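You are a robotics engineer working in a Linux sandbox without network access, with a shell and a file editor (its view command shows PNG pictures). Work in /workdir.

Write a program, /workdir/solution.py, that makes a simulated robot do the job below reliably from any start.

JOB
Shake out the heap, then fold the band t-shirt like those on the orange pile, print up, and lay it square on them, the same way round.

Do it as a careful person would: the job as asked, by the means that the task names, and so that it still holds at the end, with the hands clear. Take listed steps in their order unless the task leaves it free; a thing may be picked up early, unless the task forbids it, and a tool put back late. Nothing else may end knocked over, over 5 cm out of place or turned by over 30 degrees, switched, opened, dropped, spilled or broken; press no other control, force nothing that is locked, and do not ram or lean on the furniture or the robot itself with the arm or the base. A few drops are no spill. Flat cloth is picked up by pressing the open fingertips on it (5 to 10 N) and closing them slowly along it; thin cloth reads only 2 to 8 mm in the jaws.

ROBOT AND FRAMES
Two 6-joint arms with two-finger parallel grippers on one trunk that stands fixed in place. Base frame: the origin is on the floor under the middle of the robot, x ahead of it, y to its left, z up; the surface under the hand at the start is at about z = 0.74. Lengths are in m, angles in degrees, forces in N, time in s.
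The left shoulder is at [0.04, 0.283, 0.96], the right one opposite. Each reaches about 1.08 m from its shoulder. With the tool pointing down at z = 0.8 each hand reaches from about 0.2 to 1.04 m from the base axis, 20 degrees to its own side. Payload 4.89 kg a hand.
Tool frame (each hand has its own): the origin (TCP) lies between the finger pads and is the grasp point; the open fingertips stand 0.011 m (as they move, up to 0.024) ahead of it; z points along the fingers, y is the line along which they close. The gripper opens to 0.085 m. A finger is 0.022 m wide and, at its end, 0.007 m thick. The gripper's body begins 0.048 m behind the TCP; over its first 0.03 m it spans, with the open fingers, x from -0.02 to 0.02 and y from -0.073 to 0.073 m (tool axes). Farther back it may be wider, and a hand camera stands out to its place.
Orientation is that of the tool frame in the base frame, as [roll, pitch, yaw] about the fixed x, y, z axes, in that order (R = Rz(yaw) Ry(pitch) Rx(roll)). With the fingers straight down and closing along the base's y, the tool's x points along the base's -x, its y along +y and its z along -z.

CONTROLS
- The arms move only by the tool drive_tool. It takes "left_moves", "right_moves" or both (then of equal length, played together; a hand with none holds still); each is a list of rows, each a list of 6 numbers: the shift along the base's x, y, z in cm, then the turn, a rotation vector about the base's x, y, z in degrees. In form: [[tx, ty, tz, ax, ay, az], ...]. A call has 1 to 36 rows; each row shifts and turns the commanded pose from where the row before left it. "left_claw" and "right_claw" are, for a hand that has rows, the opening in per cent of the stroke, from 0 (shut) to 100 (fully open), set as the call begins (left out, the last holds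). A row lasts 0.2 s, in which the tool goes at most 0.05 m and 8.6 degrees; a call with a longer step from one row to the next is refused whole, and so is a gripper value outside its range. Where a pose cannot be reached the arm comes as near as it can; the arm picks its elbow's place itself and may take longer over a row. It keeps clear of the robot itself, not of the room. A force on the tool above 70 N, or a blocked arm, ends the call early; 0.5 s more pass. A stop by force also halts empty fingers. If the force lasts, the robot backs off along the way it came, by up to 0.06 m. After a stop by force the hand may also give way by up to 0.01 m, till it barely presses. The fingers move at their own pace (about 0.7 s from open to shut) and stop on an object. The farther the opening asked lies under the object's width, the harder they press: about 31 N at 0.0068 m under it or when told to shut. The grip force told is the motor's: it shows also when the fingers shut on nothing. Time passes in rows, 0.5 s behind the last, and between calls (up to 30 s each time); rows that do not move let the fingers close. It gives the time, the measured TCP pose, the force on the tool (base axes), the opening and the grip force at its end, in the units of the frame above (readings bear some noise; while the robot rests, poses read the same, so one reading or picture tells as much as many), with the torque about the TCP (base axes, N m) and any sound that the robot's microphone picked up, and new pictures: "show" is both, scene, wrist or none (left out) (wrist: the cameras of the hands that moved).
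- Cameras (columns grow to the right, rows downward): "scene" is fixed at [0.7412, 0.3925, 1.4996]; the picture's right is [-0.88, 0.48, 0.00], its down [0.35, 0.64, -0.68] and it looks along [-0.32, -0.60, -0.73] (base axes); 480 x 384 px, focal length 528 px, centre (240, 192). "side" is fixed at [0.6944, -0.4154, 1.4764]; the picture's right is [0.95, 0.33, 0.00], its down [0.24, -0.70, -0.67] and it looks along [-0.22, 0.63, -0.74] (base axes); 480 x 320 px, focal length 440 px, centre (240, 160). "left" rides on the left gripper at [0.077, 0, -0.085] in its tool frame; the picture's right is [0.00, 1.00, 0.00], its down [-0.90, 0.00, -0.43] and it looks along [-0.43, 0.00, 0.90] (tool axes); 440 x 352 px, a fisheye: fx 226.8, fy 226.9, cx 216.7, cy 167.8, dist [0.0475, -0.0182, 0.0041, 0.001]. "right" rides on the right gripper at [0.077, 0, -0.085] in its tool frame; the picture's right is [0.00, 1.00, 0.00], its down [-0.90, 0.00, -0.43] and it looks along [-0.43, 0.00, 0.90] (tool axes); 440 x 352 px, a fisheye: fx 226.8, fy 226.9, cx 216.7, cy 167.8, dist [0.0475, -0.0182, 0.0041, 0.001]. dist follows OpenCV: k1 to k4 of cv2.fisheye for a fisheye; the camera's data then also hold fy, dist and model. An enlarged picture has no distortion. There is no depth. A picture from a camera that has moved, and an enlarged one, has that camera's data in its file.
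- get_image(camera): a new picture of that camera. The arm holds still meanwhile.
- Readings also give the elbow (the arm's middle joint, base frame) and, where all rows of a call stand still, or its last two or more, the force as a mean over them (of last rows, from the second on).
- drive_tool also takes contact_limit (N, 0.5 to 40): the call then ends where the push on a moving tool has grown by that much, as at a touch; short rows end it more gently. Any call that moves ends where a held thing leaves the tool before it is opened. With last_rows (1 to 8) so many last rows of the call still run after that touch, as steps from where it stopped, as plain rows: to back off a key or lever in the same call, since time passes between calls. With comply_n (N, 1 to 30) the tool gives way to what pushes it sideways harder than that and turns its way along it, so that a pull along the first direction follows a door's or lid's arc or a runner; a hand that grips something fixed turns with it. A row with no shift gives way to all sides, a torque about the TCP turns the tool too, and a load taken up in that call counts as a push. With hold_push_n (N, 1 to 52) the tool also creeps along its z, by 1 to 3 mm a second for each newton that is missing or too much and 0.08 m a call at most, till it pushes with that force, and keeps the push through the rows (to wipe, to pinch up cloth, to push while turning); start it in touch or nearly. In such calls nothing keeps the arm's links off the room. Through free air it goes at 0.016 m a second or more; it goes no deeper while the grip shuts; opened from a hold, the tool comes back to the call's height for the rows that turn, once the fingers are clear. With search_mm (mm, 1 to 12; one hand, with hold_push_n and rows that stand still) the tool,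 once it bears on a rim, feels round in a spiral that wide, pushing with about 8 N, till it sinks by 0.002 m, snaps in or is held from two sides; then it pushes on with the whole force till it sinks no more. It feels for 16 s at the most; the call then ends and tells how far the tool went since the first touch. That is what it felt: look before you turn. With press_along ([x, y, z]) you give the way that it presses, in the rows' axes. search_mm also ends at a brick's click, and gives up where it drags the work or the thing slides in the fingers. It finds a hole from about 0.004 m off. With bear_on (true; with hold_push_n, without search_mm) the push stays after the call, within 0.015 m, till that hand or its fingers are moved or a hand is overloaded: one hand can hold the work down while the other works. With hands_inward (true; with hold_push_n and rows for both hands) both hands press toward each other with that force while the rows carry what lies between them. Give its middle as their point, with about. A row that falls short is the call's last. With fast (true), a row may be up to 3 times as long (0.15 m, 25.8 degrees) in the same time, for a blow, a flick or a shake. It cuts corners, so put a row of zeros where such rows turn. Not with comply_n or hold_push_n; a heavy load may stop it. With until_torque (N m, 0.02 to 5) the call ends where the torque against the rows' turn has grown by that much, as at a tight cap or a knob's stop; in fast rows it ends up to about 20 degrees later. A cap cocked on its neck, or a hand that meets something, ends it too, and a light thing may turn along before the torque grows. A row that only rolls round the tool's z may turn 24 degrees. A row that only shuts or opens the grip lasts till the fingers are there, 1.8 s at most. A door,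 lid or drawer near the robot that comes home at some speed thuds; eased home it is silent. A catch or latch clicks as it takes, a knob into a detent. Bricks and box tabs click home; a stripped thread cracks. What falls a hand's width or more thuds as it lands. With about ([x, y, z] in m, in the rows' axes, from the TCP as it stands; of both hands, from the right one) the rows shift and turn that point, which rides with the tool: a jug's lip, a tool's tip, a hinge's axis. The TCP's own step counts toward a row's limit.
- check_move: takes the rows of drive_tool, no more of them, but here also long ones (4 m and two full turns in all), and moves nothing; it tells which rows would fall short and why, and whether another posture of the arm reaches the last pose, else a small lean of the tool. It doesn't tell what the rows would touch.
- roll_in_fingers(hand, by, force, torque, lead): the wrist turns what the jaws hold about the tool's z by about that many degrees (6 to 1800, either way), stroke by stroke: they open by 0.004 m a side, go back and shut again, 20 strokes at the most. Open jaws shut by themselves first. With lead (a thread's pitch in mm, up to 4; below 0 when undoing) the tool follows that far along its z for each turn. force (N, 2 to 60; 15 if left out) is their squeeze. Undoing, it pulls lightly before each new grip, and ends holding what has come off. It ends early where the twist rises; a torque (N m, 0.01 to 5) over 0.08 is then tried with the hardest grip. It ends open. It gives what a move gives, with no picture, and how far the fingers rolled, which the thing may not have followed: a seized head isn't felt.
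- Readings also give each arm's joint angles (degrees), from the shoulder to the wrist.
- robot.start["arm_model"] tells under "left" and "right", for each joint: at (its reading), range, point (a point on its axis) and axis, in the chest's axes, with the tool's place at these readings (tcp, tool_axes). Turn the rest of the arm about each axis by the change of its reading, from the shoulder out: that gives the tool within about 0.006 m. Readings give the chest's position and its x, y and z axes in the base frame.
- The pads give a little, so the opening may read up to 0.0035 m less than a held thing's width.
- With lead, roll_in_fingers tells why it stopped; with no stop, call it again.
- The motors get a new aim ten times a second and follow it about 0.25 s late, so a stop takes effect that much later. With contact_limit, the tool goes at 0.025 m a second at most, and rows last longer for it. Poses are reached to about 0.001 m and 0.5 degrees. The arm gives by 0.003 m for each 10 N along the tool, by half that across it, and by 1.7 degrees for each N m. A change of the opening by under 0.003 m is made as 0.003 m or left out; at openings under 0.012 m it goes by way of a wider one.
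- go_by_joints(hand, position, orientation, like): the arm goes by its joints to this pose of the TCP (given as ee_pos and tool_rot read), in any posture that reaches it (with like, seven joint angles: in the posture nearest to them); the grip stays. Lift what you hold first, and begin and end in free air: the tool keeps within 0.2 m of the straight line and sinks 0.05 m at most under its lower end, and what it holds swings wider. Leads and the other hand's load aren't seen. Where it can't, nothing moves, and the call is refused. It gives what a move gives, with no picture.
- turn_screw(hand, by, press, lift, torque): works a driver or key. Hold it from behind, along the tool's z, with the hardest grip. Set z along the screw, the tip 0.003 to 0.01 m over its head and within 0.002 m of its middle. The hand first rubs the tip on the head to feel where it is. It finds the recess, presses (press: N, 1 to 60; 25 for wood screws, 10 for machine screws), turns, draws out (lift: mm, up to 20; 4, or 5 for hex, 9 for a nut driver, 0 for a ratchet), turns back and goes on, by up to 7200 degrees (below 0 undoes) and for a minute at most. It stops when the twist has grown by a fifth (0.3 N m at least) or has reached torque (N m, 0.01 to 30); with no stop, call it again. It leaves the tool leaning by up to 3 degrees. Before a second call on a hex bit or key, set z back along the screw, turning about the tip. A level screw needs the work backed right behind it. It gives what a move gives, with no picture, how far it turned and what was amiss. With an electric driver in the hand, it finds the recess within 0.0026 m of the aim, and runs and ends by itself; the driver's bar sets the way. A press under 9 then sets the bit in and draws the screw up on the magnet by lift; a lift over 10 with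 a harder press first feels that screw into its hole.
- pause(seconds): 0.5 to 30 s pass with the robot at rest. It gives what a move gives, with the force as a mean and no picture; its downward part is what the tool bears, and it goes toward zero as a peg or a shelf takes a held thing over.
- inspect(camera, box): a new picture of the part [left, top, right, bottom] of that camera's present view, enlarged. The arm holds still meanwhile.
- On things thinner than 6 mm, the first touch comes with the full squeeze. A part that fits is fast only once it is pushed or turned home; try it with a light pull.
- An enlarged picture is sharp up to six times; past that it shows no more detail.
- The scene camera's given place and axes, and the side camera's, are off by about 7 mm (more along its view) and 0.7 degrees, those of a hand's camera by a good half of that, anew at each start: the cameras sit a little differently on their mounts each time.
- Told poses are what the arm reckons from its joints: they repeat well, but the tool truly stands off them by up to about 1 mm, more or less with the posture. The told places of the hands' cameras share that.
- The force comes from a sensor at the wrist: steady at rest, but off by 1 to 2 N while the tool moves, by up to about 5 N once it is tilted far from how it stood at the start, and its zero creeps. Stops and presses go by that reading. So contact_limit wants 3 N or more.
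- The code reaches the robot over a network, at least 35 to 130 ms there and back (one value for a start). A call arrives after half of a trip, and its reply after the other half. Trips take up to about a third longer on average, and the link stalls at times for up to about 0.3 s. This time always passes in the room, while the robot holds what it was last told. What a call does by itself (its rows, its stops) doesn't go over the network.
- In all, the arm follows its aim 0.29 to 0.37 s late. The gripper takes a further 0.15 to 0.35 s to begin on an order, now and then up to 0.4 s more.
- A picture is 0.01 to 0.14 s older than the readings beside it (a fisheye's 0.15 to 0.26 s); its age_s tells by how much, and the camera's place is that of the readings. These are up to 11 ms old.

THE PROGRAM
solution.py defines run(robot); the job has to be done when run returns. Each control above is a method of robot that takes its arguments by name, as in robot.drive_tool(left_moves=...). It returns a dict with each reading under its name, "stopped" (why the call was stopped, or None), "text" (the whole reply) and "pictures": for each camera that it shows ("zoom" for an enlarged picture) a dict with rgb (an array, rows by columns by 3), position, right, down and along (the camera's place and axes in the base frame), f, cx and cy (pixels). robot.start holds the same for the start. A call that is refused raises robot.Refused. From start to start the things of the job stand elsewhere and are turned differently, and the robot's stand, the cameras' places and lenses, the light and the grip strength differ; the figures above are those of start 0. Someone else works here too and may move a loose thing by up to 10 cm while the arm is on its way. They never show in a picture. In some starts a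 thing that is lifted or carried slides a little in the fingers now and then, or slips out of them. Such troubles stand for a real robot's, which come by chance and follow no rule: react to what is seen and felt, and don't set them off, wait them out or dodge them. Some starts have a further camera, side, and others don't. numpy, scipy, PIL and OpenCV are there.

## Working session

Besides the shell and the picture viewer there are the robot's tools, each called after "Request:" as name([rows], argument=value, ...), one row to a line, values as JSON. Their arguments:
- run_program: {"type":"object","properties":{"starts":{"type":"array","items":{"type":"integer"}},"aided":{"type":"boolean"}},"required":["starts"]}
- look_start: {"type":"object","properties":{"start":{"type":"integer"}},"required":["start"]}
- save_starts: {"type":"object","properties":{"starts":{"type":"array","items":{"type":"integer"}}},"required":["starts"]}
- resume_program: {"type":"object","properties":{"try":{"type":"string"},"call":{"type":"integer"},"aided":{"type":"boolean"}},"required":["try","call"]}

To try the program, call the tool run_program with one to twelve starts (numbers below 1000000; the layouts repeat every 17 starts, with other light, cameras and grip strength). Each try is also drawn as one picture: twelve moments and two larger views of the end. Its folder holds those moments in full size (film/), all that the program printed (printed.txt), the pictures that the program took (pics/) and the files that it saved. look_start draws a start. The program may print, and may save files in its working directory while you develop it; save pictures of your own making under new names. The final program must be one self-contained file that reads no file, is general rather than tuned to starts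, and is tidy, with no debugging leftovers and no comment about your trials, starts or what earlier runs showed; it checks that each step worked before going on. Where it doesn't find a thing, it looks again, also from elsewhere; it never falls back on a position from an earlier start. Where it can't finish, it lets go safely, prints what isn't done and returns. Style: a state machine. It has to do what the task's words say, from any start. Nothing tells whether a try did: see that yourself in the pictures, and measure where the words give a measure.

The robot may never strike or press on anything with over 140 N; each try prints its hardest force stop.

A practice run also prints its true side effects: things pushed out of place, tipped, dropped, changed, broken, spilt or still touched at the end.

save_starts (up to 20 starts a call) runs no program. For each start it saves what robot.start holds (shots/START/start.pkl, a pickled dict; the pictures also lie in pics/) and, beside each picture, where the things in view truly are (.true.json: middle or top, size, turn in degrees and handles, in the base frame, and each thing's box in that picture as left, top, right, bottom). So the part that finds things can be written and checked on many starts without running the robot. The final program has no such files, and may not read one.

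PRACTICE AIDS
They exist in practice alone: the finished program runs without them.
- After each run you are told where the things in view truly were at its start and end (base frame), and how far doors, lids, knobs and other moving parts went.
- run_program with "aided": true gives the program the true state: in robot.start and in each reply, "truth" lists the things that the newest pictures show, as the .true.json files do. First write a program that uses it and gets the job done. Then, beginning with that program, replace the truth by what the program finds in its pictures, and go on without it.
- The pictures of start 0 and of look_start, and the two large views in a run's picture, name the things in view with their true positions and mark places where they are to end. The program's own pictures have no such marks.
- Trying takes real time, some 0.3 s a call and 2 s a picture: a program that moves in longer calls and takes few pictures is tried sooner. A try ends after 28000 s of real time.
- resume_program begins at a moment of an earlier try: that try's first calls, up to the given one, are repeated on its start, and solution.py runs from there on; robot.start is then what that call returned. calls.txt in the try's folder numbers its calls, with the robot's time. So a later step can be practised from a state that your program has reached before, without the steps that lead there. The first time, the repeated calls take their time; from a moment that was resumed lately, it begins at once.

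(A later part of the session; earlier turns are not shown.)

```bash
cd /workdir; cat src/c_arm.py; cat dev/hook.py dev/var.py
```

```text
# ---------------------------------------------------------------- arms
# A pose is [x, y, z, yaw, tilt] of the shut fingertips. At yaw 0 the fingers close along the base's y;
# tilt tips them forward. Near the ends of its reach a hand also leans away from or toward its arm's base.

UP = np.array([0., 0., 1.])
RAISE = np.array([0., 0., 1., 0., 0.])
STILL = [0.] * 6
TIP = 0.0232
SIDE = {'left': 1, 'right': -1}
BASE = {hand: np.array([0.06, 0.42 * side, 0.96]) for hand, side in SIDE.items()}
LONGEST, NEAREST = 0.798, 0.31
PINCH_CLAW = 55
SQUEEZE = 15


def turning(axis, degrees):
    return cv2.Rodrigues(np.asarray(axis, float) * math.radians(degrees))[0]


def tool_axes(hand, pose, lean=0.):
    out = unit(pose[:2] - BASE[hand][:2])
    return (turning([out[1], -out[0], 0], lean) @ turning(UP, pose[3]) @ turning([0, -1, 0], pose[4])
            @ np.diag([-1., 1., -1.]))


def tool_point(pose, axes):
    return pose[:3] - TIP * axes[:, 2] + UP * (0.011 * abs(axes[2, 0]) + 0.025 * abs(axes[2, 1]))


def joints(hand, pose, axes):
    """The end of the forearm and the wrist, from the arm's base, and the axis of shoulder and elbow."""
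    wrist = tool_point(pose, axes) - 0.242 * axes[:, 2] - BASE[hand]
    plane = heading(wrist) + SIDE[hand] * math.degrees(math.asin(min(1., 0.134 / math.hypot(*wrist[:2]))))
    normal = SIDE[hand] * np.r_[toward(plane - 90), 0]
    return wrist - 0.134 * normal - 0.1 * SIDE[hand] * unit(np.cross(normal, axes[:, 2])), wrist, normal


def extension(hand, pose, lean=0.):
    """How far the arm has to stretch, and how far its wrist is from the axis of its base."""
    forearm_end, wrist, _ = joints(hand, pose, tool_axes(hand, pose, lean))
    return np.linalg.norm(forearm_end), math.hypot(*wrist[:2])


def arm_body(hand, pose):
    """Balls (x, y, z, radius) that cover an arm."""
    axes = tool_axes(hand, pose, lean_for(hand, pose))
    tool = tool_point(pose, axes) - BASE[hand]
    forearm_end, wrist, normal = joints(hand, pose, axes)
    along, stretch = unit(forearm_end), min(np.linalg.norm(forearm_end), 0.816)
    foot = (0.425 ** 2 - 0.392 ** 2 + stretch ** 2) / (2 * stretch)
    elbow = foot * along + math.sqrt(0.425 ** 2 - foot ** 2) * unit(UP - along[2] * along)
    links = [(0.138 * normal, elbow + 0.138 * normal, 0.06), (elbow, forearm_end, 0.055),
             (forearm_end - 0.04 * normal, forearm_end + 0.134 * normal, 0.045),
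             (1.5 * (forearm_end + 0.134 * normal) - 0.5 * wrist, wrist, 0.045),
             (wrist - 0.05 * axes[:, 2], tool - 0.08 * axes[:, 2], 0.048),
             (tool + axes @ [0.09, 0, -0.11], tool + axes @ [-0.04, 0, -0.13], 0.03),
             (tool - 0.06 * axes[:, 2], tool, 0.025), (-0.16 * UP, 0 * UP, 0.075)]
    return np.vstack([np.linspace(np.r_[a + BASE[hand], r], np.r_[b + BASE[hand], r], 9) for a, b, r in links])


def clearance(poses):
    """The room between the two arms."""
    left, right = (arm_body(hand, poses[hand]) for hand in HANDS)
    return np.min(np.linalg.norm(left[:, None, :3] - right[:, :3], axis=2) - left[:, None, 3] - right[:, 3])


def distance(hand, point):
    return np.linalg.norm(point[..., :2] - BASE[hand][:2], axis=-1)


def lean_for(hand, pose):
    """The least lean with which a pose lies within the arm's reach."""
    stretch, radius = extension(hand, pose)
    if radius < NEAREST:
        return next((a for a in range(-2, -50, -2) if extension(hand, pose, a)[1] >= NEAREST), -50)
    best = (stretch, 0)
    for lean in range(3, 112, 3):
        if best[0] < LONGEST:
            break
        best = min(best, (extension(hand, pose, lean)[0], lean))
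    return best[1]


def pinch_pose(hand, point, yaw, tilt=0., z=TABLE_Z):
    """A pose within reach, near the asked one, in which both fingertips meet the table together."""
    off = wrap(yaw - heading(point - BASE[hand][:2]))
    forward = 1 if abs(off) < 90 else -1
    spare = abs(off) if forward > 0 else 180 - abs(off)
    choices = []
    for swing in range(0, 91, 10):
        for extra in range(-35, 36, 5):
            pose = np.r_[point, z, yaw - np.sign(off) * forward * min(swing, spare), tilt + extra]
            stretch, radius = extension(hand, pose)
            if stretch < LONGEST and radius >= NEAREST and abs(pose[4]) <= 36:
                choices.append((swing + abs(extra), pose))
        if choices and min(cost for cost, _ in choices) <= swing + 10:
            break
    if not choices:
        raise Trouble('the cloth is out of reach')
    return min(choices, key=lambda choice: choice[0])[1]


def look_pose(hand, point, z, yaw):
    """A pose at height z whose camera has the point in the middle of its clear view."""
    pose = np.r_[point, z, yaw, 0.]
    for _ in range(8):
        axes = tool_axes(hand, pose, lean_for(hand, pose))
        camera = tool_point(pose, axes) + axes @ [0.077, 0, -0.085]
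        ray = axes @ [-0.165, 0, 0.986]
        seen = camera + ray * (TABLE_Z - camera[2]) / min(ray[2], -0.5)
        pose[:2] += 0.4 * (point - seen[:2])
    return pose


class Arms:
    """Moves the hands along paths of poses and keeps track of what they hold."""

    def __init__(self, robot):
        self.robot = robot
        self.last = robot.start
        self.holding = set()
        self.point, self.axes, self.pose, self.lean = {}, {}, {}, {}
        for hand in HANDS:
            self.pose[hand] = np.zeros(5)
            self.read(hand)
            self.pose[hand][3] = heading(self.axes[hand][:, 1]) - 90
            self.lean[hand] = 0

    def read(self, hand):
        self.point[hand] = np.array(self.last[hand + '_ee_pos'], float)
        self.axes[hand] = Rotation.from_euler('xyz', self.last[hand + '_tool_rot'], degrees=True).as_matrix()
        self.pose[hand][:3] += self.point[hand] - tool_point(self.pose[hand], self.axes[hand])

    def rows(self, paths, speed):
        """Rows that lead the hands through their poses together. A pose may leave out its last numbers."""
        scale = 3 if speed > 0.245 else 1
        rows = {hand: [] for hand in paths}
        for index in range(max(map(len, paths.values()))):
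            goals, leans, count = {}, {}, 1
            for hand, path in paths.items():
                goal = self.pose[hand].copy()
                if index < len(path):
                    goal[:len(path[index])] = path[index]
                goals[hand], leans[hand] = goal, lean_for(hand, goal)
                change = np.r_[goal - self.pose[hand], leans[hand] - self.lean[hand]]
                count = max(count, math.ceil(np.linalg.norm(change[:3]) / (0.2 * speed) - 1e-6),
                            math.ceil(np.linalg.norm(change[3:]) / (8.2 * scale)))
            for share in np.arange(1, count + 1) / count:
                steps = {}
                for hand in paths:
                    pose = self.pose[hand] + share * (goals[hand] - self.pose[hand])
                    lean = self.lean[hand] + share * (leans[hand] - self.lean[hand])
                    needed = lean_for(hand, pose)
                    if needed:
                        lean = max(lean, needed) if needed > 0 else min(lean, needed)
                    axes = tool_axes(hand, pose, lean)
                    point = tool_point(pose, axes)
                    turn = Rotation.from_matrix(axes @ self.axes[hand].T).as_rotvec(degrees=True)
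                    steps[hand] = np.r_[100 * (point - self.point[hand]), turn]
                    self.point[hand], self.axes[hand] = point, axes
                size = max(max(np.linalg.norm(s[:3]) / 4.99, np.linalg.norm(s[3:]) / 8.55) for s in steps.values())
                parts = max(1, math.ceil(size / scale))
                for hand in paths:
                    rows[hand] += [np.round(steps[hand] / parts, 4).tolist()] * parts
            self.pose.update(goals)
            self.lean.update(leans)
        return rows

    def drive(self, rows, claw=None, **options):
        if claw is not None:
            options.update({hand + '_claw': claw for hand in rows if hand not in self.holding})
        try:
            self.last = self.robot.drive_tool(**{hand + '_moves': rows[hand] for hand in rows}, **options)
        except self.robot.Refused as refusal:
            raise Trouble('the controller refused a move') from refusal
        return self.last

    def take_stock(self):
        """Read anew where the hands are and which of them still hold the cloth."""
        self.claws(HANDS, None)
        for hand in HANDS:
            self.read(hand)
        self.holding = set(filter(self.gripped, self.holding))

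    def move(self, speed=0.24, rest=0, claw=None, look=False, press=False, contact_limit=None, **paths):
        """Go along the paths; `claw` is for the empty hands. Gives the moved hands' pictures if asked."""
        rows = {hand: moves + [STILL] * rest for hand, moves in self.rows(paths, speed).items()}
        goals = {hand: [self.pose[hand].copy()] for hand in paths}
        options = {'contact_limit': contact_limit} if contact_limit else {'fast': speed > 0.245}
        count = max(map(len, rows.values()))
        for first in range(0, count, 36):
            show = 'wrist' if look and first + 36 >= count else 'none'
            reply = self.drive({hand: rows[hand][first:first + 36] for hand in rows}, claw, show=show, **options)
            if reply['stopped']:
                break
        miss = max(np.linalg.norm(self.point[hand] - reply[hand + '_ee_pos']) for hand in paths)
        if reply['stopped'] or miss > (0.02 if press else 0.003):
            for hand in paths:
                self.read(hand)
        self.check_hold()
        if contact_limit or not (reply['stopped'] or miss > 0.02):
            return reply.get('pictures')
        if speed > 0.245 and not self.holding & set(paths):
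            return self.move(0.2, 1, claw, look, **goals)
        raise Trouble('a move ended early')

    def squeeze_and_carry(self, middle, shift, turn):
        """Press both hands on what lies between them, and shift it and turn it about its middle."""
        count = math.ceil(max(np.linalg.norm(shift) / 0.02, abs(turn) / 5, 1))
        rows = [STILL] * 6 + [np.r_[100 * shift / count, 0, 0, 0, turn / count].tolist()] * count + [STILL]
        self.drive({hand: rows for hand in HANDS}, hold_push_n=SQUEEZE, hands_inward=True,
                   about=np.r_[middle - self.point['right'][:2], 0].tolist())
        for hand in HANDS:
            self.pose[hand][3] += turn
            self.read(hand)

    def gripped(self, hand):
        return self.last[hand + '_opening'] >= 0.0006

    def check_hold(self):
        lost = {hand for hand in self.holding if not self.gripped(hand)}
        self.holding -= lost
        if lost:
            raise Trouble('the cloth is not in the fingers')

    def claws(self, hands, claw):
        self.drive({hand: [STILL] for hand in hands}, claw)

    def release(self, *hands, claw=PINCH_CLAW):
        self.holding -= set(hands)
        self.claws(hands, claw)

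    def pinch(self, poses, view, middle):
        """Pinch up the cloth at the poses, provided that it still lies as in the view.

        A weak grip is renewed, and a hand that comes up empty tries again a little nearer to the cloth's middle.
        """
        pictures = self.move(0.55, claw=PINCH_CLAW, look=True,
                             **{hand: [pose + 0.07 * RAISE] for hand, pose in poses.items()})
        if min(changed(view, View(pictures[hand], pose, 0.07), pose[:2]) for hand, pose in poses.items()) > 0.25:
            raise Moved('the cloth was moved')
        for hand in poses:
            self.read(hand)
        empty = dict(poses)
        for _ in range(3):
            self.move(press=True, **{hand: [pose + h * RAISE for h in (0.02, 0.005, 0)] for hand, pose in empty.items()})
            self.claws(empty, 0)
            weak = [hand for hand in empty if self.gripped(hand) and self.last[hand + '_finger_force'] < 8]
            if weak:
                self.move(press=True, **{hand: [empty[hand] + 0.003 * RAISE] for hand in weak})
                self.claws(weak, 17)
                self.claws(weak, 0)
            self.holding |= {hand for hand in empty if self.gripped(hand)}
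            empty = {hand: pose for hand, pose in empty.items() if hand not in self.holding}
            if not empty:
                return
            self.move(rest=2, claw=PINCH_CLAW, **{hand: [pose + 0.03 * RAISE] for hand, pose in empty.items()})
            empty = {hand: pose + np.r_[0.008 * unit(middle - pose[:2]), -0.001, 0, 0] for hand, pose in empty.items()}
        raise Trouble('the cloth could not be pinched up')

    def span(self):
        return np.linalg.norm(self.pose['left'][:3] - self.pose['right'][:3])




# ---- development hooks
import time
LOG=open('log.txt','w'); DEV={}
HEAP={0: [0.707, -0.049], 1: [0.528, -0.536], 2: [0.713, -0.058], 3: [0.765, -0.018], 4: [0.692, -0.106], 5: [0.719, -0.175], 6: [0.741, -0.156], 7: [0.706, 0.147], 8: [0.696, 0.008], 9: [0.705, -0.084], 10: [0.727, 0.054], 11: [0.778, 0.04], 12: [0.727, 0.117], 13: [0.681, 0.043], 14: [0.68, -0.201], 15: [0.693, -0.076], 16: [0.825, -0.162]}
def log(*a): print(*a,file=LOG,flush=True)
def dbg(*a,zoom=None,say=False,scene=False):
    log('   *',*a)
    if say: print(*a)
    if scene: DEV['robot'].get_image(camera='scene')
    if zoom: DEV['robot'].inspect(camera=zoom,box=[70,0,370,220])
class Spy:
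    def __init__(s,r): s.r=r; s.start=r.start; s.Refused=r.Refused; s.n=0; s.clock=r.start['clock']
    def __getattr__(s,name):
        def call(**kw):
            import sys
            t=time.time(); r=getattr(s.r,name)(**kw); s.n+=1; f=sys._getframe(1); tags=[]
            while f and f.f_code.co_name not in ('run','_run'):
                if f.f_code.co_name not in ('drive','move'): tags.append(f.f_code.co_name)
                f=f.f_back
            o=f"[{s.n}] {'/'.join(tags[::-1])}"
            if name=='drive_tool':
                o+=f" n{len(kw.get('left_moves') or kw.get('right_moves'))} clk {r['clock']} (+{r['clock']-s.clock:.1f}) real {time.time()-t:.0f}"; s.clock=r['clock']
                if r['stopped']: o+=' STOP '+r['stopped'][:120]
                for h in HANDS:
                    if h+'_moves' in kw: o+=f" | {h[0]} {r[h+'_ee_pos']} F{r[h+'_ft_force']} op {r[h+'_opening']} ff {r[h+'_finger_force']}"+(f" J{r[h+'_joint angles']}" if r['stopped'] and h+'_joint angles' in r else '')
            else: o+=' '+name
            if name in ('drive_tool','check_move'): o+=' '+' '.join(l for l in r['text'].split('\n') if not l.startswith(('clock','left_','right_','chest','stopped')) and 'joints allow' not in l)
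            for x in r.get('truth',[]) if r.get('pictures') else []:
                if 'pile' in x['name'] or 'folded' in x['name']: o+='\n      P '+str({a:b for a,b in x.items() if a not in ('box',)})
                if x['name']=='band t-shirt': o+='\n      T '+str({a:b for a,b in x.items() if a not in ('name','box')})
            log(o); return r
        return call
REJ=[]
def REJECT(k):
    if k in REJ: REJ.remove(k); log('   * REJECT',k); return True
    return False
_changed=changed
def changed(*a):
    v=_changed(*a); log('   * changed',round(float(v),3)); return v
_drive=Arms.drive
def drive(s,rows,claw=None,**o):
    import sys
    if sys._getframe(2).f_code.co_name in('fold_length','carry') and len(s.holding)==2 and not o.get('fast'):
        try:
            r=s.robot.check_move(**{h+'_moves':rows[h] for h in rows})
        except Exception as e: log('check_move',e)
    return _drive(s,rows,claw,**o)
Arms.drive=drive
_run=run
def run(robot):
    c=[t['centre'] for t in robot.start.get('truth',[]) if t['name']=='band t-shirt']
    k=min(HEAP,key=lambda k:math.dist(HEAP[k],c[0][:2])) if c else -1
    globals().update(VAR.get(k,{})); log('layout',k,VAR.get(k)); DEV['robot']=Spy(robot)
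    _run(DEV['robot'])
VAR={k:{'MOST_ROUNDS':2} for k in range(17)}
```

```bash
cd /workdir; sed -n 1,340p src/d_job.py
```

```text
# ---------------------------------------------------------------- the job

MOST_ROUNDS, MOST_TROUBLES = 11, 10
WIDTH, LENGTH = 0.27, 0.355  # of a folded shirt
LABEL_PLACE = np.array([-0.036, 0.])  # from the middle of a folded shirt
TOLERANCE = 0.025
NUDGE, NUDGE_LESS = 0.016, 0.015
TIP_INSET = 0.045
SHOULDER_GRIP = 0.150
FAR_FOLD = 0.41
SLEEVE_ALLOWANCE = 0.012
FAR_GRIP, NEAR_GRIP = (0.022, 0.02, 0.728), (0.024, 0.014, 0.714)  # inset, bite, the collar's way in the fold
ROLL = 0.13
CLAMP_REACH = 0.88
END_TILT = 22
CLAMP_TILT = 7
DRAG_Z = 0.825
FOLD_GOAL = -0.172  # from the middle of the pile
DRIFT = (-8, 8, 22), (3.5, 0, 2.5)  # turns of the drawn shirt, and by how much it falls short of them
LET_HEIGHT = 0.024
GLIDE_Z = TABLE_Z - 0.007  # open fingers are 0.012 shorter than shut ones
TABLE_FRONT = -0.25


def arc(start, end, rise, z_start, z_end):
    """Points of a flattened half circle from one place on the table to another."""
    radius = np.linalg.norm(end - start) / 2
    angles = np.radians([30, 60, 90, 120, 150, 168, 180])
    shares = (1 - np.cos(angles)) / 2
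    return [np.r_[start + s * (end - start), z_start + s * (z_end - z_start) + rise * radius * math.sin(a)]
            for s, a in zip(shares, angles)]


def aside(hand, point, way, z):
    """A pose drawn back from a point and tilted, which keeps a hand clear of the other arm above it."""
    out = unit(point[:2] - BASE[hand][:2])
    return np.r_[point[:2] - way * out, z, heading(out) + 10 * SIDE[hand], 30]


def swung(hand, pose):
    """A place above a pose, with the arm swung away from the other one."""
    out = pose[:2] - BASE[hand][:2]
    radius = np.clip(np.linalg.norm(out), 0.45, 0.78)
    return np.r_[BASE[hand][:2] + radius * toward(heading(out) + 30 * SIDE[hand]), max(pose[2], 1.)]


def gap(pile, points):
    """How far the nearest of some points is from a pile."""
    return np.max(abs(pile.local(points)) - (LENGTH / 2, WIDTH / 2), axis=-1).min()


def beside(pile, hold, room=0., height=0.):
    """The poses of the open hands next to the long sides of a pile, at a place along it."""
    across = WIDTH / 2 + 0.011 + room
    return {hand: pile.pose(hold, across * SIDE[hand], GLIDE_Z + height, 90, -CLAMP_TILT * SIDE[hand]) for hand in HANDS}


def strain(pile, hold):
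    """A measure of how stretched and how near each other the arms are when they hold a pile between them."""
    poses = beside(pile, hold)
    excess = [distance(hand, poses[hand]) - CLAMP_REACH for hand in HANDS] + [2 * (0.06 - clearance(poses))]
    return 300 * np.sum(np.maximum(excess, 0) ** 2)


class Job:
    """Each state is a method that does one step and gives the next state."""

    def __init__(self, robot):
        self.arms = Arms(robot)
        self.table = self.work = self.park = self.pile = self.pack = None
        self.picture = self.view = self.outline = self.shirt = self.grip = None
        self.trail = []  # the moves of the pile that are still to be undone
        self.covered = False  # whether the shirt has been drawn on to the pile
        self.width = WIDTH  # of the folded shirt
        self.hold = 0.  # where along the pile the hands take it between them
        self.rounds = self.nudges = 0

    def may_start_over(self):
        return self.rounds <= MOST_ROUNDS - 4

    # -- looking

    def see_shirt(self, picture, near, z=TABLE_Z + 0.005):
        self.picture, self.view = picture, View(picture, near, z=z)
        outlines = self.view.outlines(without=self.pile.corners(0.025))
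        if not outlines:
            raise Trouble('the shirt is not in sight')
        self.outline = max(outlines, key=lambda o: cv2.pointPolygonTest(np.float32(o), tuple(map(float, near)), True))
        self.shirt = centroid(self.outline)

    def see_pack(self, picture):
        self.see_shirt(picture, self.shirt, TABLE_Z + 0.018)
        self.pack = straightened(self.outline, -self.work.left)
        dbg('pack', round(self.pack.angle, 1), round(self.pack.length, 3), round(self.pack.width, 3), round(self.pack.fill, 3), (self.pack.local(self.view.label(self.outline)).mean(0) + (self.pack.length / 2, 0)).round(3))

    def pile_view(self, picture):
        return View(picture, self.pile.origin, 0.4, PILE_Z + (0.018 if self.covered else -0.004))

    def see_pile(self, picture):
        found = find_pile(self.pile_view(picture), self.pile.origin, self.pack and self.pack.corners(0.015))
        dbg('pile', self.pile.origin.round(3), round(self.pile.angle, 1), found and (found.origin.round(3), round(found.angle, 1), round(found.length, 3), round(found.width, 3)))
        self.pile = found or self.pile

    def print_shows(self):
        return len(self.view.label(self.outline)) * CELL ** 2 > 0.0006

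    def aim_at_tip(self, tip, inset):
        inward = unit(self.shirt - tip)
        self.grip = tip + inset * inward, heading(inward)

    def aim_at_shoulder(self, neck):
        reach = edge(neck.local(self.outline), 1, SHOULDER_GRIP, 1)
        self.grip = neck.at(reach - 0.016, SHOULDER_GRIP), wrap(neck.angle + 170)

    def hem_corner(self, neck):
        """Where to pinch the near hem corner, clear of the table's edge."""
        point = neck.world(extreme(neck.local(self.outline), (-1, 1)) + (0.02, -0.016))
        return point - neck.left * max(0., 0.032 - self.table.local(point)[0])

    def rise_to(self, hand, goal):
        pose = self.arms.pose[hand]
        return [np.r_[pose[:2], max(pose[2], 0.9)], goal]

    def look(self, point, height):
        """Look at the shirt with the right hand and at the pile with the left one."""
        pictures = self.arms.move(0.55, rest=1, claw=100, look=True,
                                  left=self.rise_to('left', look_pose('left', self.pile.origin, 1.17, self.work.angle)),
                                  right=self.rise_to('right', look_pose('right', point, height, self.work.angle)))
        self.see_pile(pictures['left'])
        self.see_shirt(pictures['right'], point)

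    def look_at_pile(self, point=None):
        """Put the right hand away, and give the left one's picture from above the pile or another point."""
        arms, pose = self.arms, self.arms.pose['right']
        if np.linalg.norm(pose[:3] - self.park[:3]) > 0.05:
            arms.move(0.6, right=[np.r_[pose[:2] + 0.2 * unit(self.park[:2] - pose[:2]), max(pose[2], 0.95)], self.park])
        yaw = self.pile.angle + 90 if self.pile.ahead @ self.work.left < -0.6 else self.work.angle
        goal = look_pose('left', self.pile.origin if point is None else point, 1.2, yaw)
        return arms.move(0.55, rest=1, claw=100, look=True, left=self.rise_to('left', goal))['left']

    def see_result(self, picture):
        """By how much the shirt on the pile stands over its edges or its print is out of place, in metres."""
        pile = self.pile
        self.view = view = self.pile_view(picture)
        self.outline = min(view.outlines(), key=lambda o: np.linalg.norm(centroid(o) - pile.origin), default=None)
        label = [] if self.outline is None else view.label(self.outline)
        if len(label) * CELL ** 2 < 0.005:
            return math.inf
        over = np.max(abs(pile.local(self.outline)) - (LENGTH / 2, WIDTH / 2), axis=0)
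        shift = abs(pile.local(label.mean(axis=0)) - LABEL_PLACE)
        dbg('laid', 'over', over.round(3), 'label', (pile.local(label.mean(axis=0)) - LABEL_PLACE).round(3), round(wrap(Box(label, pile.ahead).angle - pile.angle), 1), zoom='left')
        return max(*over, *shift)

    # -- handling the cloth

    def tauten(self, frame, most):
        """Part the hands till the cloth pulls. Gives their places across the frame for a light tension."""
        arms = self.arms
        more = (most - arms.span()) / 2
        if more > 0:
            arms.move(contact_limit=3.5,
                      **{hand: [arms.pose[hand][:2] + SIDE[hand] * more * frame.left] for hand in HANDS})
        return [frame.local(arms.pose[hand][:2])[1] - 0.007 * SIDE[hand] for hand in HANDS]

    def pinch_end(self, points, angle, skew, far='left', near='right'):
        """Pinch the corners of the cloth's end that faces `angle`, the far hand reaching past the near one."""
        poses = {far: pinch_pose(far, points[far], angle - 90, 0, TABLE_Z + 0.001),
                 near: pinch_pose(near, points[near], angle - 90 - skew * SIDE[near], 30, TABLE_Z + 0.001)}
        self.arms.move(0.45, claw=PINCH_CLAW, **{far: [poses[far] + 0.2 * RAISE], near: [aside(near, poses[near], 0.17, 0.88)]})
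        self.arms.pinch(poses, self.view, self.shirt)
        return poses

    def withdraw(self, direction, far='left', near='right'):
        """Loosen the fingers and stroke outward over the edge that they held, which flattens the pinched tuck."""
        arms = self.arms
        hands = list(arms.holding)
        arms.release(*hands, claw=30)
        stroke = [np.r_[along * direction, rise] for along, rise in ((0.024, 0), (0.045, 0.004), (0.05, 0.025))]
        arms.move(0.12, **{hand: [arms.pose[hand][:3] + step for step in stroke] for hand in hands})
        away = {far: arms.pose[far] + 0.1 * RAISE, near: aside(near, arms.pose[near], 0.2, 0.87)[:3]}
        arms.move(0.5, **{hand: [away[hand]] for hand in hands})

    def put_down(self, hand):
        """Lift the cloth that a hand holds, and lower it in a heap on to the work place."""
        arms = self.arms
        place = next(p for p in (self.work.at(0.17, left) for left in np.arange(-0.1, 1, 0.02)) if distance('left', p) < 0.9)
        arms.move(0.4, rest=2, **{hand: [np.r_[arms.pose[hand][:2], max(arms.pose[hand][2], 1.1)],
                                         np.r_[place, 1.3], np.r_[place, 0.84]]})
        arms.release(hand)
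        self.covered = False

    # -- moving the pile

    def push_pile(self, goal, angle):
        """Slide the pile to a place with the open left hand, whose fingertips keep it turned to `angle`."""
        arms, pile = self.arms, self.pile
        way = unit(goal - pile.origin)
        quarter = round(wrap(heading(way) - pile.angle) / 90)
        normal = toward(pile.angle + 90 * quarter)
        behind = ((WIDTH if quarter % 2 else LENGTH) / 2 + 0.011) / (way @ normal) * way
        yaw, tilt = angle + 90 * quarter, CLAMP_TILT
        if normal @ (pile.origin - BASE['left'][:2]) < 0:
            yaw, tilt = yaw + 180, -tilt
        slip = 0.25 * left_of(normal) * (left_of(normal) @ (goal - pile.origin))
        start, end = pile.origin - behind - 0.045 * normal, goal - behind + slip
        arms.move(0.55, claw=100, left=[np.r_[start, 0.9, wrap(yaw), tilt]])
        arms.move(left=[np.r_[start, 0.76], np.r_[start + 0.01 * normal, GLIDE_Z]])
        arms.move(0.1, left=[np.r_[point, GLIDE_Z] for point in (
            pile.origin - behind, end - 0.008 * way, end, end, end - 0.025 * normal)])
        pile.place(goal, angle)
        arms.move(0.5, left=[np.r_[end - 0.05 * normal, 0.92]])

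    def ways_in(self):
        """For each hand, a path from afar to the side of the pile. The right one passes low under the left arm."""
        high, near, low = (beside(self.pile, self.hold, *place) for place in ((0.04, 0.09), (0.04, 0.02), (0.03, 0)))
        return {'left': [np.r_[swung('left', high['left']), high['left'][3:]], high['left'], low['left']],
                'right': [aside('right', near['right'], 0.2, 0.88), aside('right', near['right'], 0.08, 0.81),
                          near['right'], low['right']]}

    def swing_pile(self, goal, angle):
        """Slide and turn the pile on the table between both hands."""
        arms, pile = self.arms, self.pile
        ways = self.ways_in()
        arms.move(0.5, claw=100, **{hand: way[:1] for hand, way in ways.items()})
        for hand in HANDS[::-1]:
            arms.move(**{hand: ways[hand][1:]})
        arms.move(0.1, **{hand: [pose] for hand, pose in beside(pile, self.hold, 0.008).items()})
        turn = wrap(angle - pile.angle)
        arms.squeeze_and_carry(pile.origin, goal - pile.origin, turn)
        pile.place(goal, pile.angle + turn)
        for hand, way in self.ways_in().items():
            arms.move(**{hand: way[::-1]})

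    def move_pile(self, means, goal, angle):
        self.trail.append((means, self.pile.origin, self.pile.angle))
        means(goal, angle)

    def return_pile(self):
        """Take the pile back along the way that it came, and put it right where it stood."""
        if not self.trail:
            return
        _, home, angle = self.trail[0]
        while self.trail:
            self.see_pile(self.look_at_pile())
            means, goal, turned = self.trail[-1]
            means(goal, turned)
            self.trail.pop()
        for tries_left in (2, 1, 0):
            self.picture = self.look_at_pile()
            self.see_pile(self.picture)
            if np.linalg.norm(self.pile.origin - home) < (0.03 if tries_left else 0.04):
                return
            if tries_left:
                self.push_pile(home, angle)
        raise Trouble('the pile is not back in its place')

    # -- states

    def survey(self):
        """Find the heap, the pile and the table."""
        for left, right in (((0.55, 0.5), (0.66, -0.15)), ((0.75, 0.25), (0.55, -0.5)), ((0.45, 0.75), (0.75, 0.1))):
            places = {'left': np.array(left), 'right': np.array(right)}
            pictures = self.arms.move(0.55, rest=1, claw=100, look=True,
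                                      **{hand: [look_pose(hand, places[hand], 1.3, 0)] for hand in HANDS})
            for hand, place in places.items():
                self.pile = self.pile or find_pile(View(pictures[hand], place, 0.7, PILE_Z - 0.004), place)
            if self.pile is None:
                continue
            with contextlib.suppress(Trouble):
                self.see_shirt(pictures['right'], places['right'])
                self.work = Frame(self.shirt, self.pile.angle)
                self.look(self.shirt, 1.3)
                self.table = table = find_table(self.view, self.outline, self.pile)
            if self.table:
                # The shirt is folded askew, the more so the farther off or turned away the table stands.
                skew = np.clip(60 * (table.origin @ table.ahead) - 29, 4, 10) - 0.47 * min(table.angle, 0)
                self.work = Frame(table.at(-0.0057 * min(skew, 10), 0.003 * max(skew - 11, -1)), table.angle + skew)
                self.park = np.r_[BASE['right'][:2] + 0.44 * toward(0.8 * table.angle - 27), 1.12, table.angle, 0]
                return self.choose_tip
        print('Not done: the heap, the pile or the table was not found.')
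        return None

    def assess(self):
        """Look at the shirt, and go on with the step that it is ready for."""
        self.pack = None
        self.look(self.shirt, 1.33)
        print_up = self.print_shows()
        box = Box(self.outline, -self.work.left if print_up else self.work.left)
        dbg('assess', round(box.angle, 1), round(box.length, 3), round(box.width, 3), round(box.fill, 3), print_up, zoom='right')
        if abs(box.width - WIDTH) > 0.07 or box.fill < 0.75:
            neck, misfit = fit_shape(self.view, self.outline, WHOLE_SIDE)
            dbg('flat', round(misfit, 4), neck.angle, self.work.local(neck.origin).round(3))
            if misfit > 0.016 or box.width < 0.44 or neck.ahead @ self.work.left < 0.9 or REJECT('flat'):
                return self.choose_tip
            rumpled = misfit > 0.0115 and self.may_start_over()
            return self.take_hem if print_up or rumpled or REJECT('flip') else self.fold_side
        if print_up:
            self.see_pack(self.picture)
            pack, label = self.pack, self.view.label(self.outline)
            errors = [(pack.length - 0.348) / 0.036, (pack.width - 0.28) / 0.028, (1 - pack.fill) / 0.14,
                      pack.local(label).mean(axis=0)[1] / 0.022 if len(label) else math.inf]
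        else:
            errors = [(box.length - 0.675) / 0.045, (box.width - 0.273) / 0.028, (1 - box.fill) / 0.13]
        if np.abs(errors).max() > (1 if self.may_start_over() else 2) or REJECT('pack' if print_up else 'strip'):
            return self.choose_tip
        return self.fetch_pile if print_up else self.fold_length

    def choose_tip(self):
        """Choose to lift the shirt where it sticks out most."""
        reached = self.outline[distance('left', self.outline) < 1.02]
        if not len(reached):
            raise Trouble('the shirt is out of reach')
        self.aim_at_tip(reached[np.argmax(np.linalg.norm(reached - self.shirt, axis=1))], TIP_INSET)
        return self.lift

    def lane(self):
        """A frame along the table, as near the robot's middle as lets both hands reach the shirt trailed out in it."""
        table = self.table
        middle = table.at(0, table.local((0, 0))[1] - 0.06)
        for size in np.arange(0, 0.4, 0.01):
            for angle in range(90, 271, 15):
                lane = Frame(middle + size * toward(table.angle + angle), table.angle)
                if (distance('left', lane.at(0.14, 0)) < 0.84 and distance('left', lane.at(0.31, 0.6)) < 0.99
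                        and distance('right', lane.at(0.14, 0)) > 0.36 and distance('right', lane.at(0.38, 0.23)) < 1.035):
                    dbg('lane', table.local(lane.origin).round(2), size, angle)
                    return lane
        raise Trouble('the table is out of reach')

    def lift(self):
        """Lift the shirt by one point, shake it out, and lay down its lowest end as a tail."""
        if self.rounds >= MOST_ROUNDS:
            return self.give_up
        arms, lane = self.arms, self.lane()
        point, yaw = self.grip
        azimuth = heading(point - BASE['left'][:2])
        arms.move(0.6, right=[self.park])
        arms.pinch({'left': pinch_pose('left', point, azimuth + wrap(2 * (yaw - azimuth)) / 2)}, self.view, self.shirt)
        self.rounds += 1
        self.pack = None
        top, swing = lane.pose(0.14, 0, 1.55, -45), lane.pose(0.14, 0.18, 1.55, -45)
```

```bash
cd /workdir; sed -n 340,670p src/d_job.py
```

```text
        top, swing = lane.pose(0.14, 0, 1.55, -45), lane.pose(0.14, 0.18, 1.55, -45)
        arms.move(0.45, left=[np.r_[point, 1.0], top])
        arms.move(0.5, rest=4, left=[swing, top] * 2)
        watch = lane.pose(0.15, 0.02, 1.12, 90, -10)
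        for lower in (0, 0.25):
            pictures = arms.move(0.4, look=True, claw=100, right=[0.7 * self.park + 0.3 * watch, watch],
                                 left=[lane.pose(0.18, 0.12, 1.47 - lower, -55), lane.pose(0.31, 0.6, 1.15 - lower, -90)])
            with contextlib.suppress(Trouble):
                self.see_shirt(pictures['right'], lane.at(0.2, 0.25))
                if np.max((arms.pose['left'][:2] - self.outline) @ lane.left) > 0.25:
                    return self.take_tail
            arms.move(0.5, left=[lane.pose(0.31, 0.5, 1.35, -90)], right=[self.park])
            arms.move(0.4, rest=3, left=[lane.pose(0.18, 0.05, 1.35, -55)])
        raise Trouble('the shirt did not fall open')

    def take_tail(self):
        """Take the tail's tip, spread the shirt between the hands and lay it down, clear of the pile."""
        arms, table = self.arms, self.table
        held = arms.pose['left']
        tail = self.outline[(held[:2] - self.outline) @ table.left > 0.25]
        tip = tail[np.argmax(np.linalg.norm(tail - held[:2], axis=1))]
        inward = unit(held[:2] - tip)
        arms.pinch({'right': pinch_pose('right', tip + 0.02 * inward, heading(inward))}, self.view, held[:2])
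        places = [Frame(self.work.at(0.02, left), self.work.angle) for left in np.arange(0.12, -0.01, -0.01)]
        place = next((p for p in places if gap(self.pile, p.world([(0.4, 0.37), (0.15, 0.25)])) > 0.05), places[-1])
        dbg('spread', self.work.local(place.origin).round(2))
        half = (arms.span() + 0.05) / 2
        arms.move(0.4, left=[held + 0.05 * RAISE, place.pose(0.1, half, 1.28, -90)],
                  right=[arms.pose['right'] + 0.16 * RAISE, place.pose(0.1, -half, 1.28, 90)])
        left, right = self.tauten(place, 0.86)
        arms.move(0.35,
                  left=[place.pose(*p, -90) for p in ((0.05, left, 1.2), (0.3, left, 1.0), (0.36, left - 0.07, 0.82))],
                  right=[place.pose(*p, 90) for p in ((0.05, right, 1.2), (0.32, right, 0.96), (0.41, right + 0.05, 0.78))])
        arms.release('left')
        self.shirt = place.at(0.22, 0.03)
        return self.find_shoulder

    def find_shoulder(self):
        """Go on if a shoulder lies free and the hem corner below it is held; else lift the shirt by another point."""
        arms, work = self.arms, self.work
        pictures = arms.move(0.55, rest=1, claw=100, look=True, left=[
            np.r_[arms.pose['left'][:2] + 0.04 * work.left, 0.95], look_pose('left', self.shirt, 1.17, work.angle - 25)])
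        self.see_shirt(pictures['left'], self.shirt)
        neck, misfit = fit_shape(self.view, self.outline, UPPER_SIDE)
        held = arms.pose['right'][:2]
        dbg('diag', 1, round(misfit, 4), self.print_shows(), neck.angle, neck.local(held).round(3))
        if misfit < 0.008 and np.linalg.norm(neck.local(held) - HEM) < 0.22:
            self.aim_at_shoulder(neck)
            return self.shake
        self.aim_at_tip(extreme(self.outline, -work.ahead), 0.03)
        arms.release('right')
        arms.move(0.5, right=[arms.pose['right'] + 0.15 * RAISE])
        return self.lift

    def take_hem(self):
        """Take the near hem corner of a shirt that lies print up. Shaken by that side, it lands print down."""
        if self.rounds >= MOST_ROUNDS:
            return self.give_up
        self.rounds += 1
        neck = fit_shape(self.view, self.outline, WHOLE_SIDE)[0]
        self.aim_at_shoulder(neck)
        self.arms.pinch({'right': pinch_pose('right', self.hem_corner(neck), neck.angle)}, self.view, self.shirt)
        return self.shake

    def shake(self):
        """Hold the shirt by a shoulder and the hem, shake it and lay it print down with that side folded in."""
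        arms, work = self.arms, self.work
        arms.pinch({'left': pinch_pose('left', *self.grip)}, self.view, self.shirt)
        half = min(arms.span(), 0.57) / 2
        high = {'left': 1.29, 'right': 1.37}
        arms.move(0.4, **{hand: [np.r_[arms.pose[hand][:2], 0.96],
                                 work.pose(0.05, SIDE[hand] * half, high[hand], -90 * SIDE[hand])] for hand in HANDS})
        along = dict(zip(HANDS, self.tauten(work, 0.65)))

        def path(hand, *places):
            least = work.local(BASE[hand][:2])[0] + 0.19  # keeps the cloth off the hand's own arm
            return [np.r_[work.at(max(ahead, least), along[hand]), z] for ahead, z in places]

        arms.move(0.65, rest=2,
                  **{hand: path(hand, *((ahead, high[hand]) for ahead in (0.15, 0, 0.15, 0, -0.19))) for hand in HANDS})
        far = FAR_FOLD
        arms.move(0.3, left=path('left', (-0.16, 1.25), (-0.066, 1.17), (far - 0.04, 0.80), (far, 0.76), (far, 0.752)),
                  right=path('right', (-0.16, 1.33), (-0.061, 1.247), (far - 0.01, 0.86), (far + 0.045, 0.81),
                             (far + 0.01, 0.825), (far - 0.05, 0.80), (far - 0.08, 0.757)))
        arms.release(*HANDS)
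        self.shirt = work.at(0.15, 0.03)
        return self.assess

    def fold_side(self):
        """Fold the near side over, by the cuff and the hem corner."""
        arms, work = self.arms, self.work
        neck = fit_shape(self.view, self.outline, UPPER_SIDE + [(-0.45, 0.25)])[0]
        shape = neck.local(self.outline)
        far = edge_line(shape, np.linspace(-0.08, -0.6, 14), -1)
        dbg('far', far(-0.08).round(3), far(-0.6).round(3))
        grips = {'left': extreme(shape, (0.1, 1)) - (0.008, 0.016), 'right': neck.local(self.hem_corner(neck))}
        width = {'left': WIDTH + SLEEVE_ALLOWANCE - 0.002, 'right': WIDTH - 0.008}
        yaws = {'left': neck.angle - 180, 'right': neck.angle}
        arms.pinch({hand: pinch_pose(hand, neck.world(grips[hand]), yaws[hand]) for hand in HANDS}, self.view, self.shirt)
        pull = max(0.02, work.local(neck.at(-0.6, far(-0.6) + WIDTH))[0] - 0.048)
        paths = {}
        for hand, (along, across) in grips.items():
            start = neck.at(along, across + pull)
            end = neck.at(along, 2 * (far(along) + width[hand]) - across + pull)
            paths[hand] = [np.r_[neck.at(along, across + 0.01), 0.755], np.r_[start, 0.76],
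                           *arc(start, end, 0.8, 0.76, 0.758)]
        arms.move(0.3, **paths)
        arms.release(*HANDS)
        self.shirt = neck.at(-0.34, pull)
        return self.assess

    def fold_length(self):
        """Roll the collar half over the hem half, so that the print comes on top and the sleeves stay inside."""
        arms = self.arms
        self.see_shirt(self.picture, self.shirt, TABLE_Z + 0.01)
        box = straightened(self.outline, self.work.left)
        strip = Frame(box.at(box.length / 2, 0), box.angle)
        shape = strip.local(self.outline)
        dbg('widths', [(edge(shape, 0, s, 1) - edge(shape, 0, s, -1)).round(3).item() for s in (-0.06, -0.1, -0.2, -0.3, -0.4, -0.5, -0.6)])
        steps, plans = np.arange(0.02, 0.45, 0.01), []
        for far, near, reach in (('left', 'right', 1.005), ('right', 'left', 0.94)):
            starts, ends = {}, {}
            for hand, side, (inset, bite, way) in ((far, -1, FAR_GRIP), (near, 1, NEAR_GRIP)):
                across = edge(shape, 0, -0.07, side) - inset * side
                along = edge(shape, 1, across, 1) - bite
                starts[hand] = strip.at(along, across)
                ends[hand] = strip.at(-way - along, across + 0.003 * side)
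            # The strip is first drawn along itself, so far that the left hand can finish the fold.
            lefts = ends['left'] + steps[:, None] * strip.ahead
            shift = min(steps[distance('left', lefts) < reach], default=steps[-1])
            plans.append((distance('right', starts['right'] + shift * strip.ahead), far, near, starts, ends, shift))
        dbg('plans', [(round(p[0], 3), round(p[-1], 2)) for p in plans])
        _, far, near, starts, ends, shift = min(plans)
        dbg('shift', far, round(shift, 3), 'strip', strip.origin.round(3), round(strip.angle, 1), 'right', distance('right', starts['right'] + shift * strip.ahead).round(3))
        poses = self.pinch_end(starts, strip.angle, 30, far, near)
        angles = {'left': (poses['left'][3] - 18, max(poses['left'][4], END_TILT)),
                  'right': poses['right'][3:] if near == 'right' else (strip.angle - 90, 0)}
        paths = {}
        for hand in HANDS:
            start, end = Frame(starts[hand], strip.angle), Frame(ends[hand] + shift * strip.ahead, strip.angle)
            paths[hand] = [np.r_[start.origin, 0.76], np.r_[start.at(0.3 * shift, 0), TABLE_Z + 0.096],
                           np.r_[start.at(shift, 0), TABLE_Z + 0.12], np.r_[start.at(shift - 0.12, 0), TABLE_Z + ROLL],
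                           np.r_[end.at(0.2, 0), TABLE_Z + ROLL, angles[hand]], np.r_[end.at(0.04, 0), TABLE_Z + 0.055],
                           np.r_[end.origin, TABLE_Z + LET_HEIGHT]]
        arms.move(**paths)
        self.withdraw(-strip.ahead, far, near)
        self.shirt = strip.at(shift - 1.5 * LENGTH, 0)
        return self.assess

    def fetch_pile(self):
        """Bring the pile in line with the folded shirt, with its collar end next to the fold."""
        self.see_pile(self.look_at_pile())
        pile, pack = self.pile, self.pack
        rim = np.vstack([np.linspace(a, b, 20) for a, b in zip(pack.corners(), np.roll(pack.corners(), 1, axis=0))])

        def overhangs(place):
            return self.table.local(place.origin)[0] < TABLE_FRONT + 0.11

        def push_cost(shift, hold):
            """Of pushing the pile to where both hands can take it between them."""
            moved = Frame(pile.world(shift), pile.angle)
            if np.any(shift) and (gap(moved, rim) < 0.07 or overhangs(moved)):
                return math.inf
            return strain(moved, hold) + 0.03 * np.any(shift) + np.linalg.norm(shift) + 2 * abs(shift).min()

        def place_cost(place, hold):
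            reach = distance('right', place.at(0.01 - LENGTH / 2, -0.11))
            if reach > 1.04 or overhangs(place):
                return math.inf
            return strain(place, hold) + 100 * max(0, reach - 0.98) ** 2 + 0.01 * abs(wrap(place.angle - pack.angle))

        places = []
        for slant in range(0, 33, 2):
            ends = [Frame(pack.at(-pack.length / 2, 0) - travel * toward(pack.angle + slant), pack.angle + 0.82 * slant)
                    for travel in np.arange(0.38, 0.6, 0.005)]
            middles = [Frame(end.at(LENGTH / 2, 0), end.angle) for end in ends]
            places.append(next(m for m in middles if np.linalg.norm(rim - m.origin, axis=1).min() > 0.24))
        shifts = [size * toward(slant - 90) for size in np.arange(0, 0.4, 0.02) for slant in (0, -12, 12, -24, 24)]
        plans = []
        for hold in (0, -0.04, -0.08):
            shift = min(shifts, key=lambda s: push_cost(s, hold))
            place = min(places, key=lambda p: place_cost(p, hold))
            plans.append((push_cost(shift, hold) + place_cost(place, hold) - 3 * hold, hold, shift, place))
        cost, self.hold, shift, place = min(plans)
        if cost > 3:
            raise Trouble('there is no place where both hands reach over the pile')
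        dbg('fetch', 'shift', shift.round(2), 'hold', self.hold, round(cost, 2), 'place', place.origin.round(3), round(place.angle, 1), 'pack', round(pack.angle, 1), 'strain', round(strain(place, self.hold), 2), 'reach', distance('right', place.at(0.01 - LENGTH / 2, -0.11)).round(3))
        if np.any(shift):
            self.move_pile(self.push_pile, pile.world(shift), pile.angle)
            self.see_pile(self.look_at_pile())
        self.move_pile(self.swing_pile, place.origin, place.angle)
        return self.carry

    def carry(self):
        """Draw the folded shirt by its fold over the pile."""
        arms, planned = self.arms, self.pile
        picture = self.look_at_pile((planned.origin + self.pack.origin) / 2)
        self.see_pile(picture)
        self.see_pack(picture)
        dbg('carry', zoom='left')
        pile, pack = self.pile, self.pack
        if np.linalg.norm(pile.origin - planned.origin) > 0.06 or pile.ahead @ planned.ahead < 0.95:
            raise Trouble('the pile did not come to the shirt')
        shape = pack.local(self.outline)
        grips = {}
        for hand in HANDS:
            across = edge(shape, 0, 0.05 - pack.length / 2, SIDE[hand]) - 0.03 * SIDE[hand]
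            grips[hand] = edge(shape, 1, across, -1) + 0.014, across
        poses = self.pinch_end({hand: pack.world(grips[hand]) for hand in HANDS}, pack.angle + 180, 45)
        crease = edge_line(shape[:, ::-1], np.linspace(-0.1, 0.1, 11), -1)
        turn = wrap(pile.angle - pack.angle) + 0.5 * math.degrees(crease[1])
        turn += np.interp(turn, *DRIFT)
        fold = np.array([crease(0), 0])
        dbg('crease', round(math.degrees(crease[1]), 1), 'turn', round(turn, 1))
        start, goal = pack.world(fold), pile.at(FOLD_GOAL, 0)
        paths = {hand: [] for hand in HANDS}
        stretching = {'left': (0, -poses['left'][4]), 'right': (15, 6)}  # changes of yaw and tilt on the way
        for share, turned, z in ((0, 0, 0.765), (0.06, 0.1, DRAG_Z - 0.015), (0.15, 0.28, DRAG_Z), (0.4, 0.6, DRAG_Z),
                                 (0.85, 0.95, DRAG_Z), (1, 1, PILE_Z + LET_HEIGHT)):
            bar = Frame(start + share * (goal - start), pack.angle + turned * turn)
            for hand in HANDS:
                angles = poses[hand][3:] + (turned * turn, 0) + share ** 2 * np.array(stretching[hand])
                paths[hand].append(np.r_[bar.world(grips[hand] - fold), z, angles])
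        self.covered, self.pack, self.nudges = True, None, 0
        self.width = edge(shape, 0, 0.08, 1) - edge(shape, 0, 0.08, -1)
        arms.move(0.15, **paths)
        self.withdraw(-pile.ahead)
        return self.check

    def check(self):
        """See that the shirt lies square on the pile, while it can still be put right or done over."""
        error = self.see_result(self.look_at_pile())
        dbg('skew', error < math.inf and round(self.skew(), 3), round(self.width, 3))
        if error < 0.06 and abs(self.skew()) > NUDGE and self.nudges < 2:
            return self.square_up
        if (error > TOLERANCE + 0.005 or REJECT('laid')) and self.may_start_over():
            raise Trouble('the shirt does not lie square on the pile')
        return self.finish

    def skew(self):
        """How far to the pile's left the shirt lies near its collar end."""
        shape = self.pile.local(self.outline)
        sides = {side: side * np.mean([edge(shape, 0, along, side) for along in (0.06, 0.08, 0.1)]) for side in (1, -1)}
        dbg('sides', round(sides[1], 3), round(sides[-1], 3))
        side = max(sides, key=sides.get)
        return side * max(0., sides[side] - self.width / 2)

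    def square_up(self):
        """Draw the shirt's collar end sideways, by the edge that lies too far in."""
        arms, pile, skew = self.arms, self.pile, self.skew()
        self.nudges += 1
        outward = -np.sign(skew) * pile.left
        point = pile.at(0.07, skew) + (self.width / 2 - 0.016) * outward
        arms.pinch({'left': pinch_pose('left', point, pile.angle, z=PILE_Z + 0.003)}, self.view, pile.origin)
        arms.move(0.08, left=[np.r_[point + way * outward, PILE_Z + LET_HEIGHT] for way in (0, abs(skew) - NUDGE_LESS)])
        self.withdraw(outward)
        return self.check

    def finish(self):
        """Put the pile back in its place, and look at the result."""
        self.return_pile()
        if self.see_result(self.picture) > TOLERANCE + 0.005:
            print('Not done: the folded shirt does not lie square on the pile.')
        else:
            print('Done: the shirt lies folded on the pile.')
        return None

    def free_hands(self):
        """Set down what the hands hold, and draw them up and apart."""
        arms = self.arms
        arms.take_stock()
        carrier = next((hand for hand in HANDS if hand in arms.holding and (self.covered or arms.pose[hand][2] > 0.9)), None)
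        empty = [hand for hand in HANDS if hand != carrier]
        if any(hand in arms.holding or arms.last[hand + '_opening'] < 0.03 for hand in empty):
            arms.release(*empty)
        for hand in empty:
            with contextlib.suppress(Trouble):
                arms.move(**{hand: [arms.pose[hand] + 0.08 * RAISE * (arms.pose[hand][2] < 1), swung(hand, arms.pose[hand])]})
        if carrier:
            self.put_down(carrier)

    def take_off(self):
        """Take the shirt off the pile, by a part that lies on the table or else by its middle."""
        picture = self.look_at_pile()
        try:
            self.see_shirt(picture, self.pile.origin)
            point, z = self.view.grid.reshape(-1, 2)[np.argmax(self.view.depth(self.outline))], TABLE_Z
        except Trouble:
            self.view, point, z = self.pile_view(picture), self.pile.at(0.1, 0), PILE_Z
        pose = pinch_pose('left', point, heading(point - BASE['left'][:2]), z=z)
        self.arms.pinch({'left': pose}, self.view, self.pile.origin)
        self.put_down('left')

    def recover(self):
        """Clear the pile and put it back, and go on from how the shirt lies then."""
        self.free_hands()
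        if self.covered:
            self.take_off()
        self.return_pile()
        self.shirt = self.work.at(0.2, 0.)
        return self.assess

    def give_up(self):
        for step in (self.free_hands, lambda: self.arms.release(*HANDS), self.return_pile, self.free_hands):
            with contextlib.suppress(Trouble):
                step()
        print('Not done: the shirt is not folded and laid on the pile.')
        return None


def run(robot):
    job = Job(robot)
    state, troubles = job.survey, 0
    while state:
        try:
            state = state()
        except Trouble as trouble:
            print(f'{state.__name__}: {trouble}')
            dbg('TROUBLE', state.__name__, trouble)
            troubles += 1
            if troubles > MOST_TROUBLES or not job.table:
                state = job.give_up
            elif state == job.finish:
                with contextlib.suppress(Trouble):
                    job.free_hands()
            else:
                state = job.recover
```

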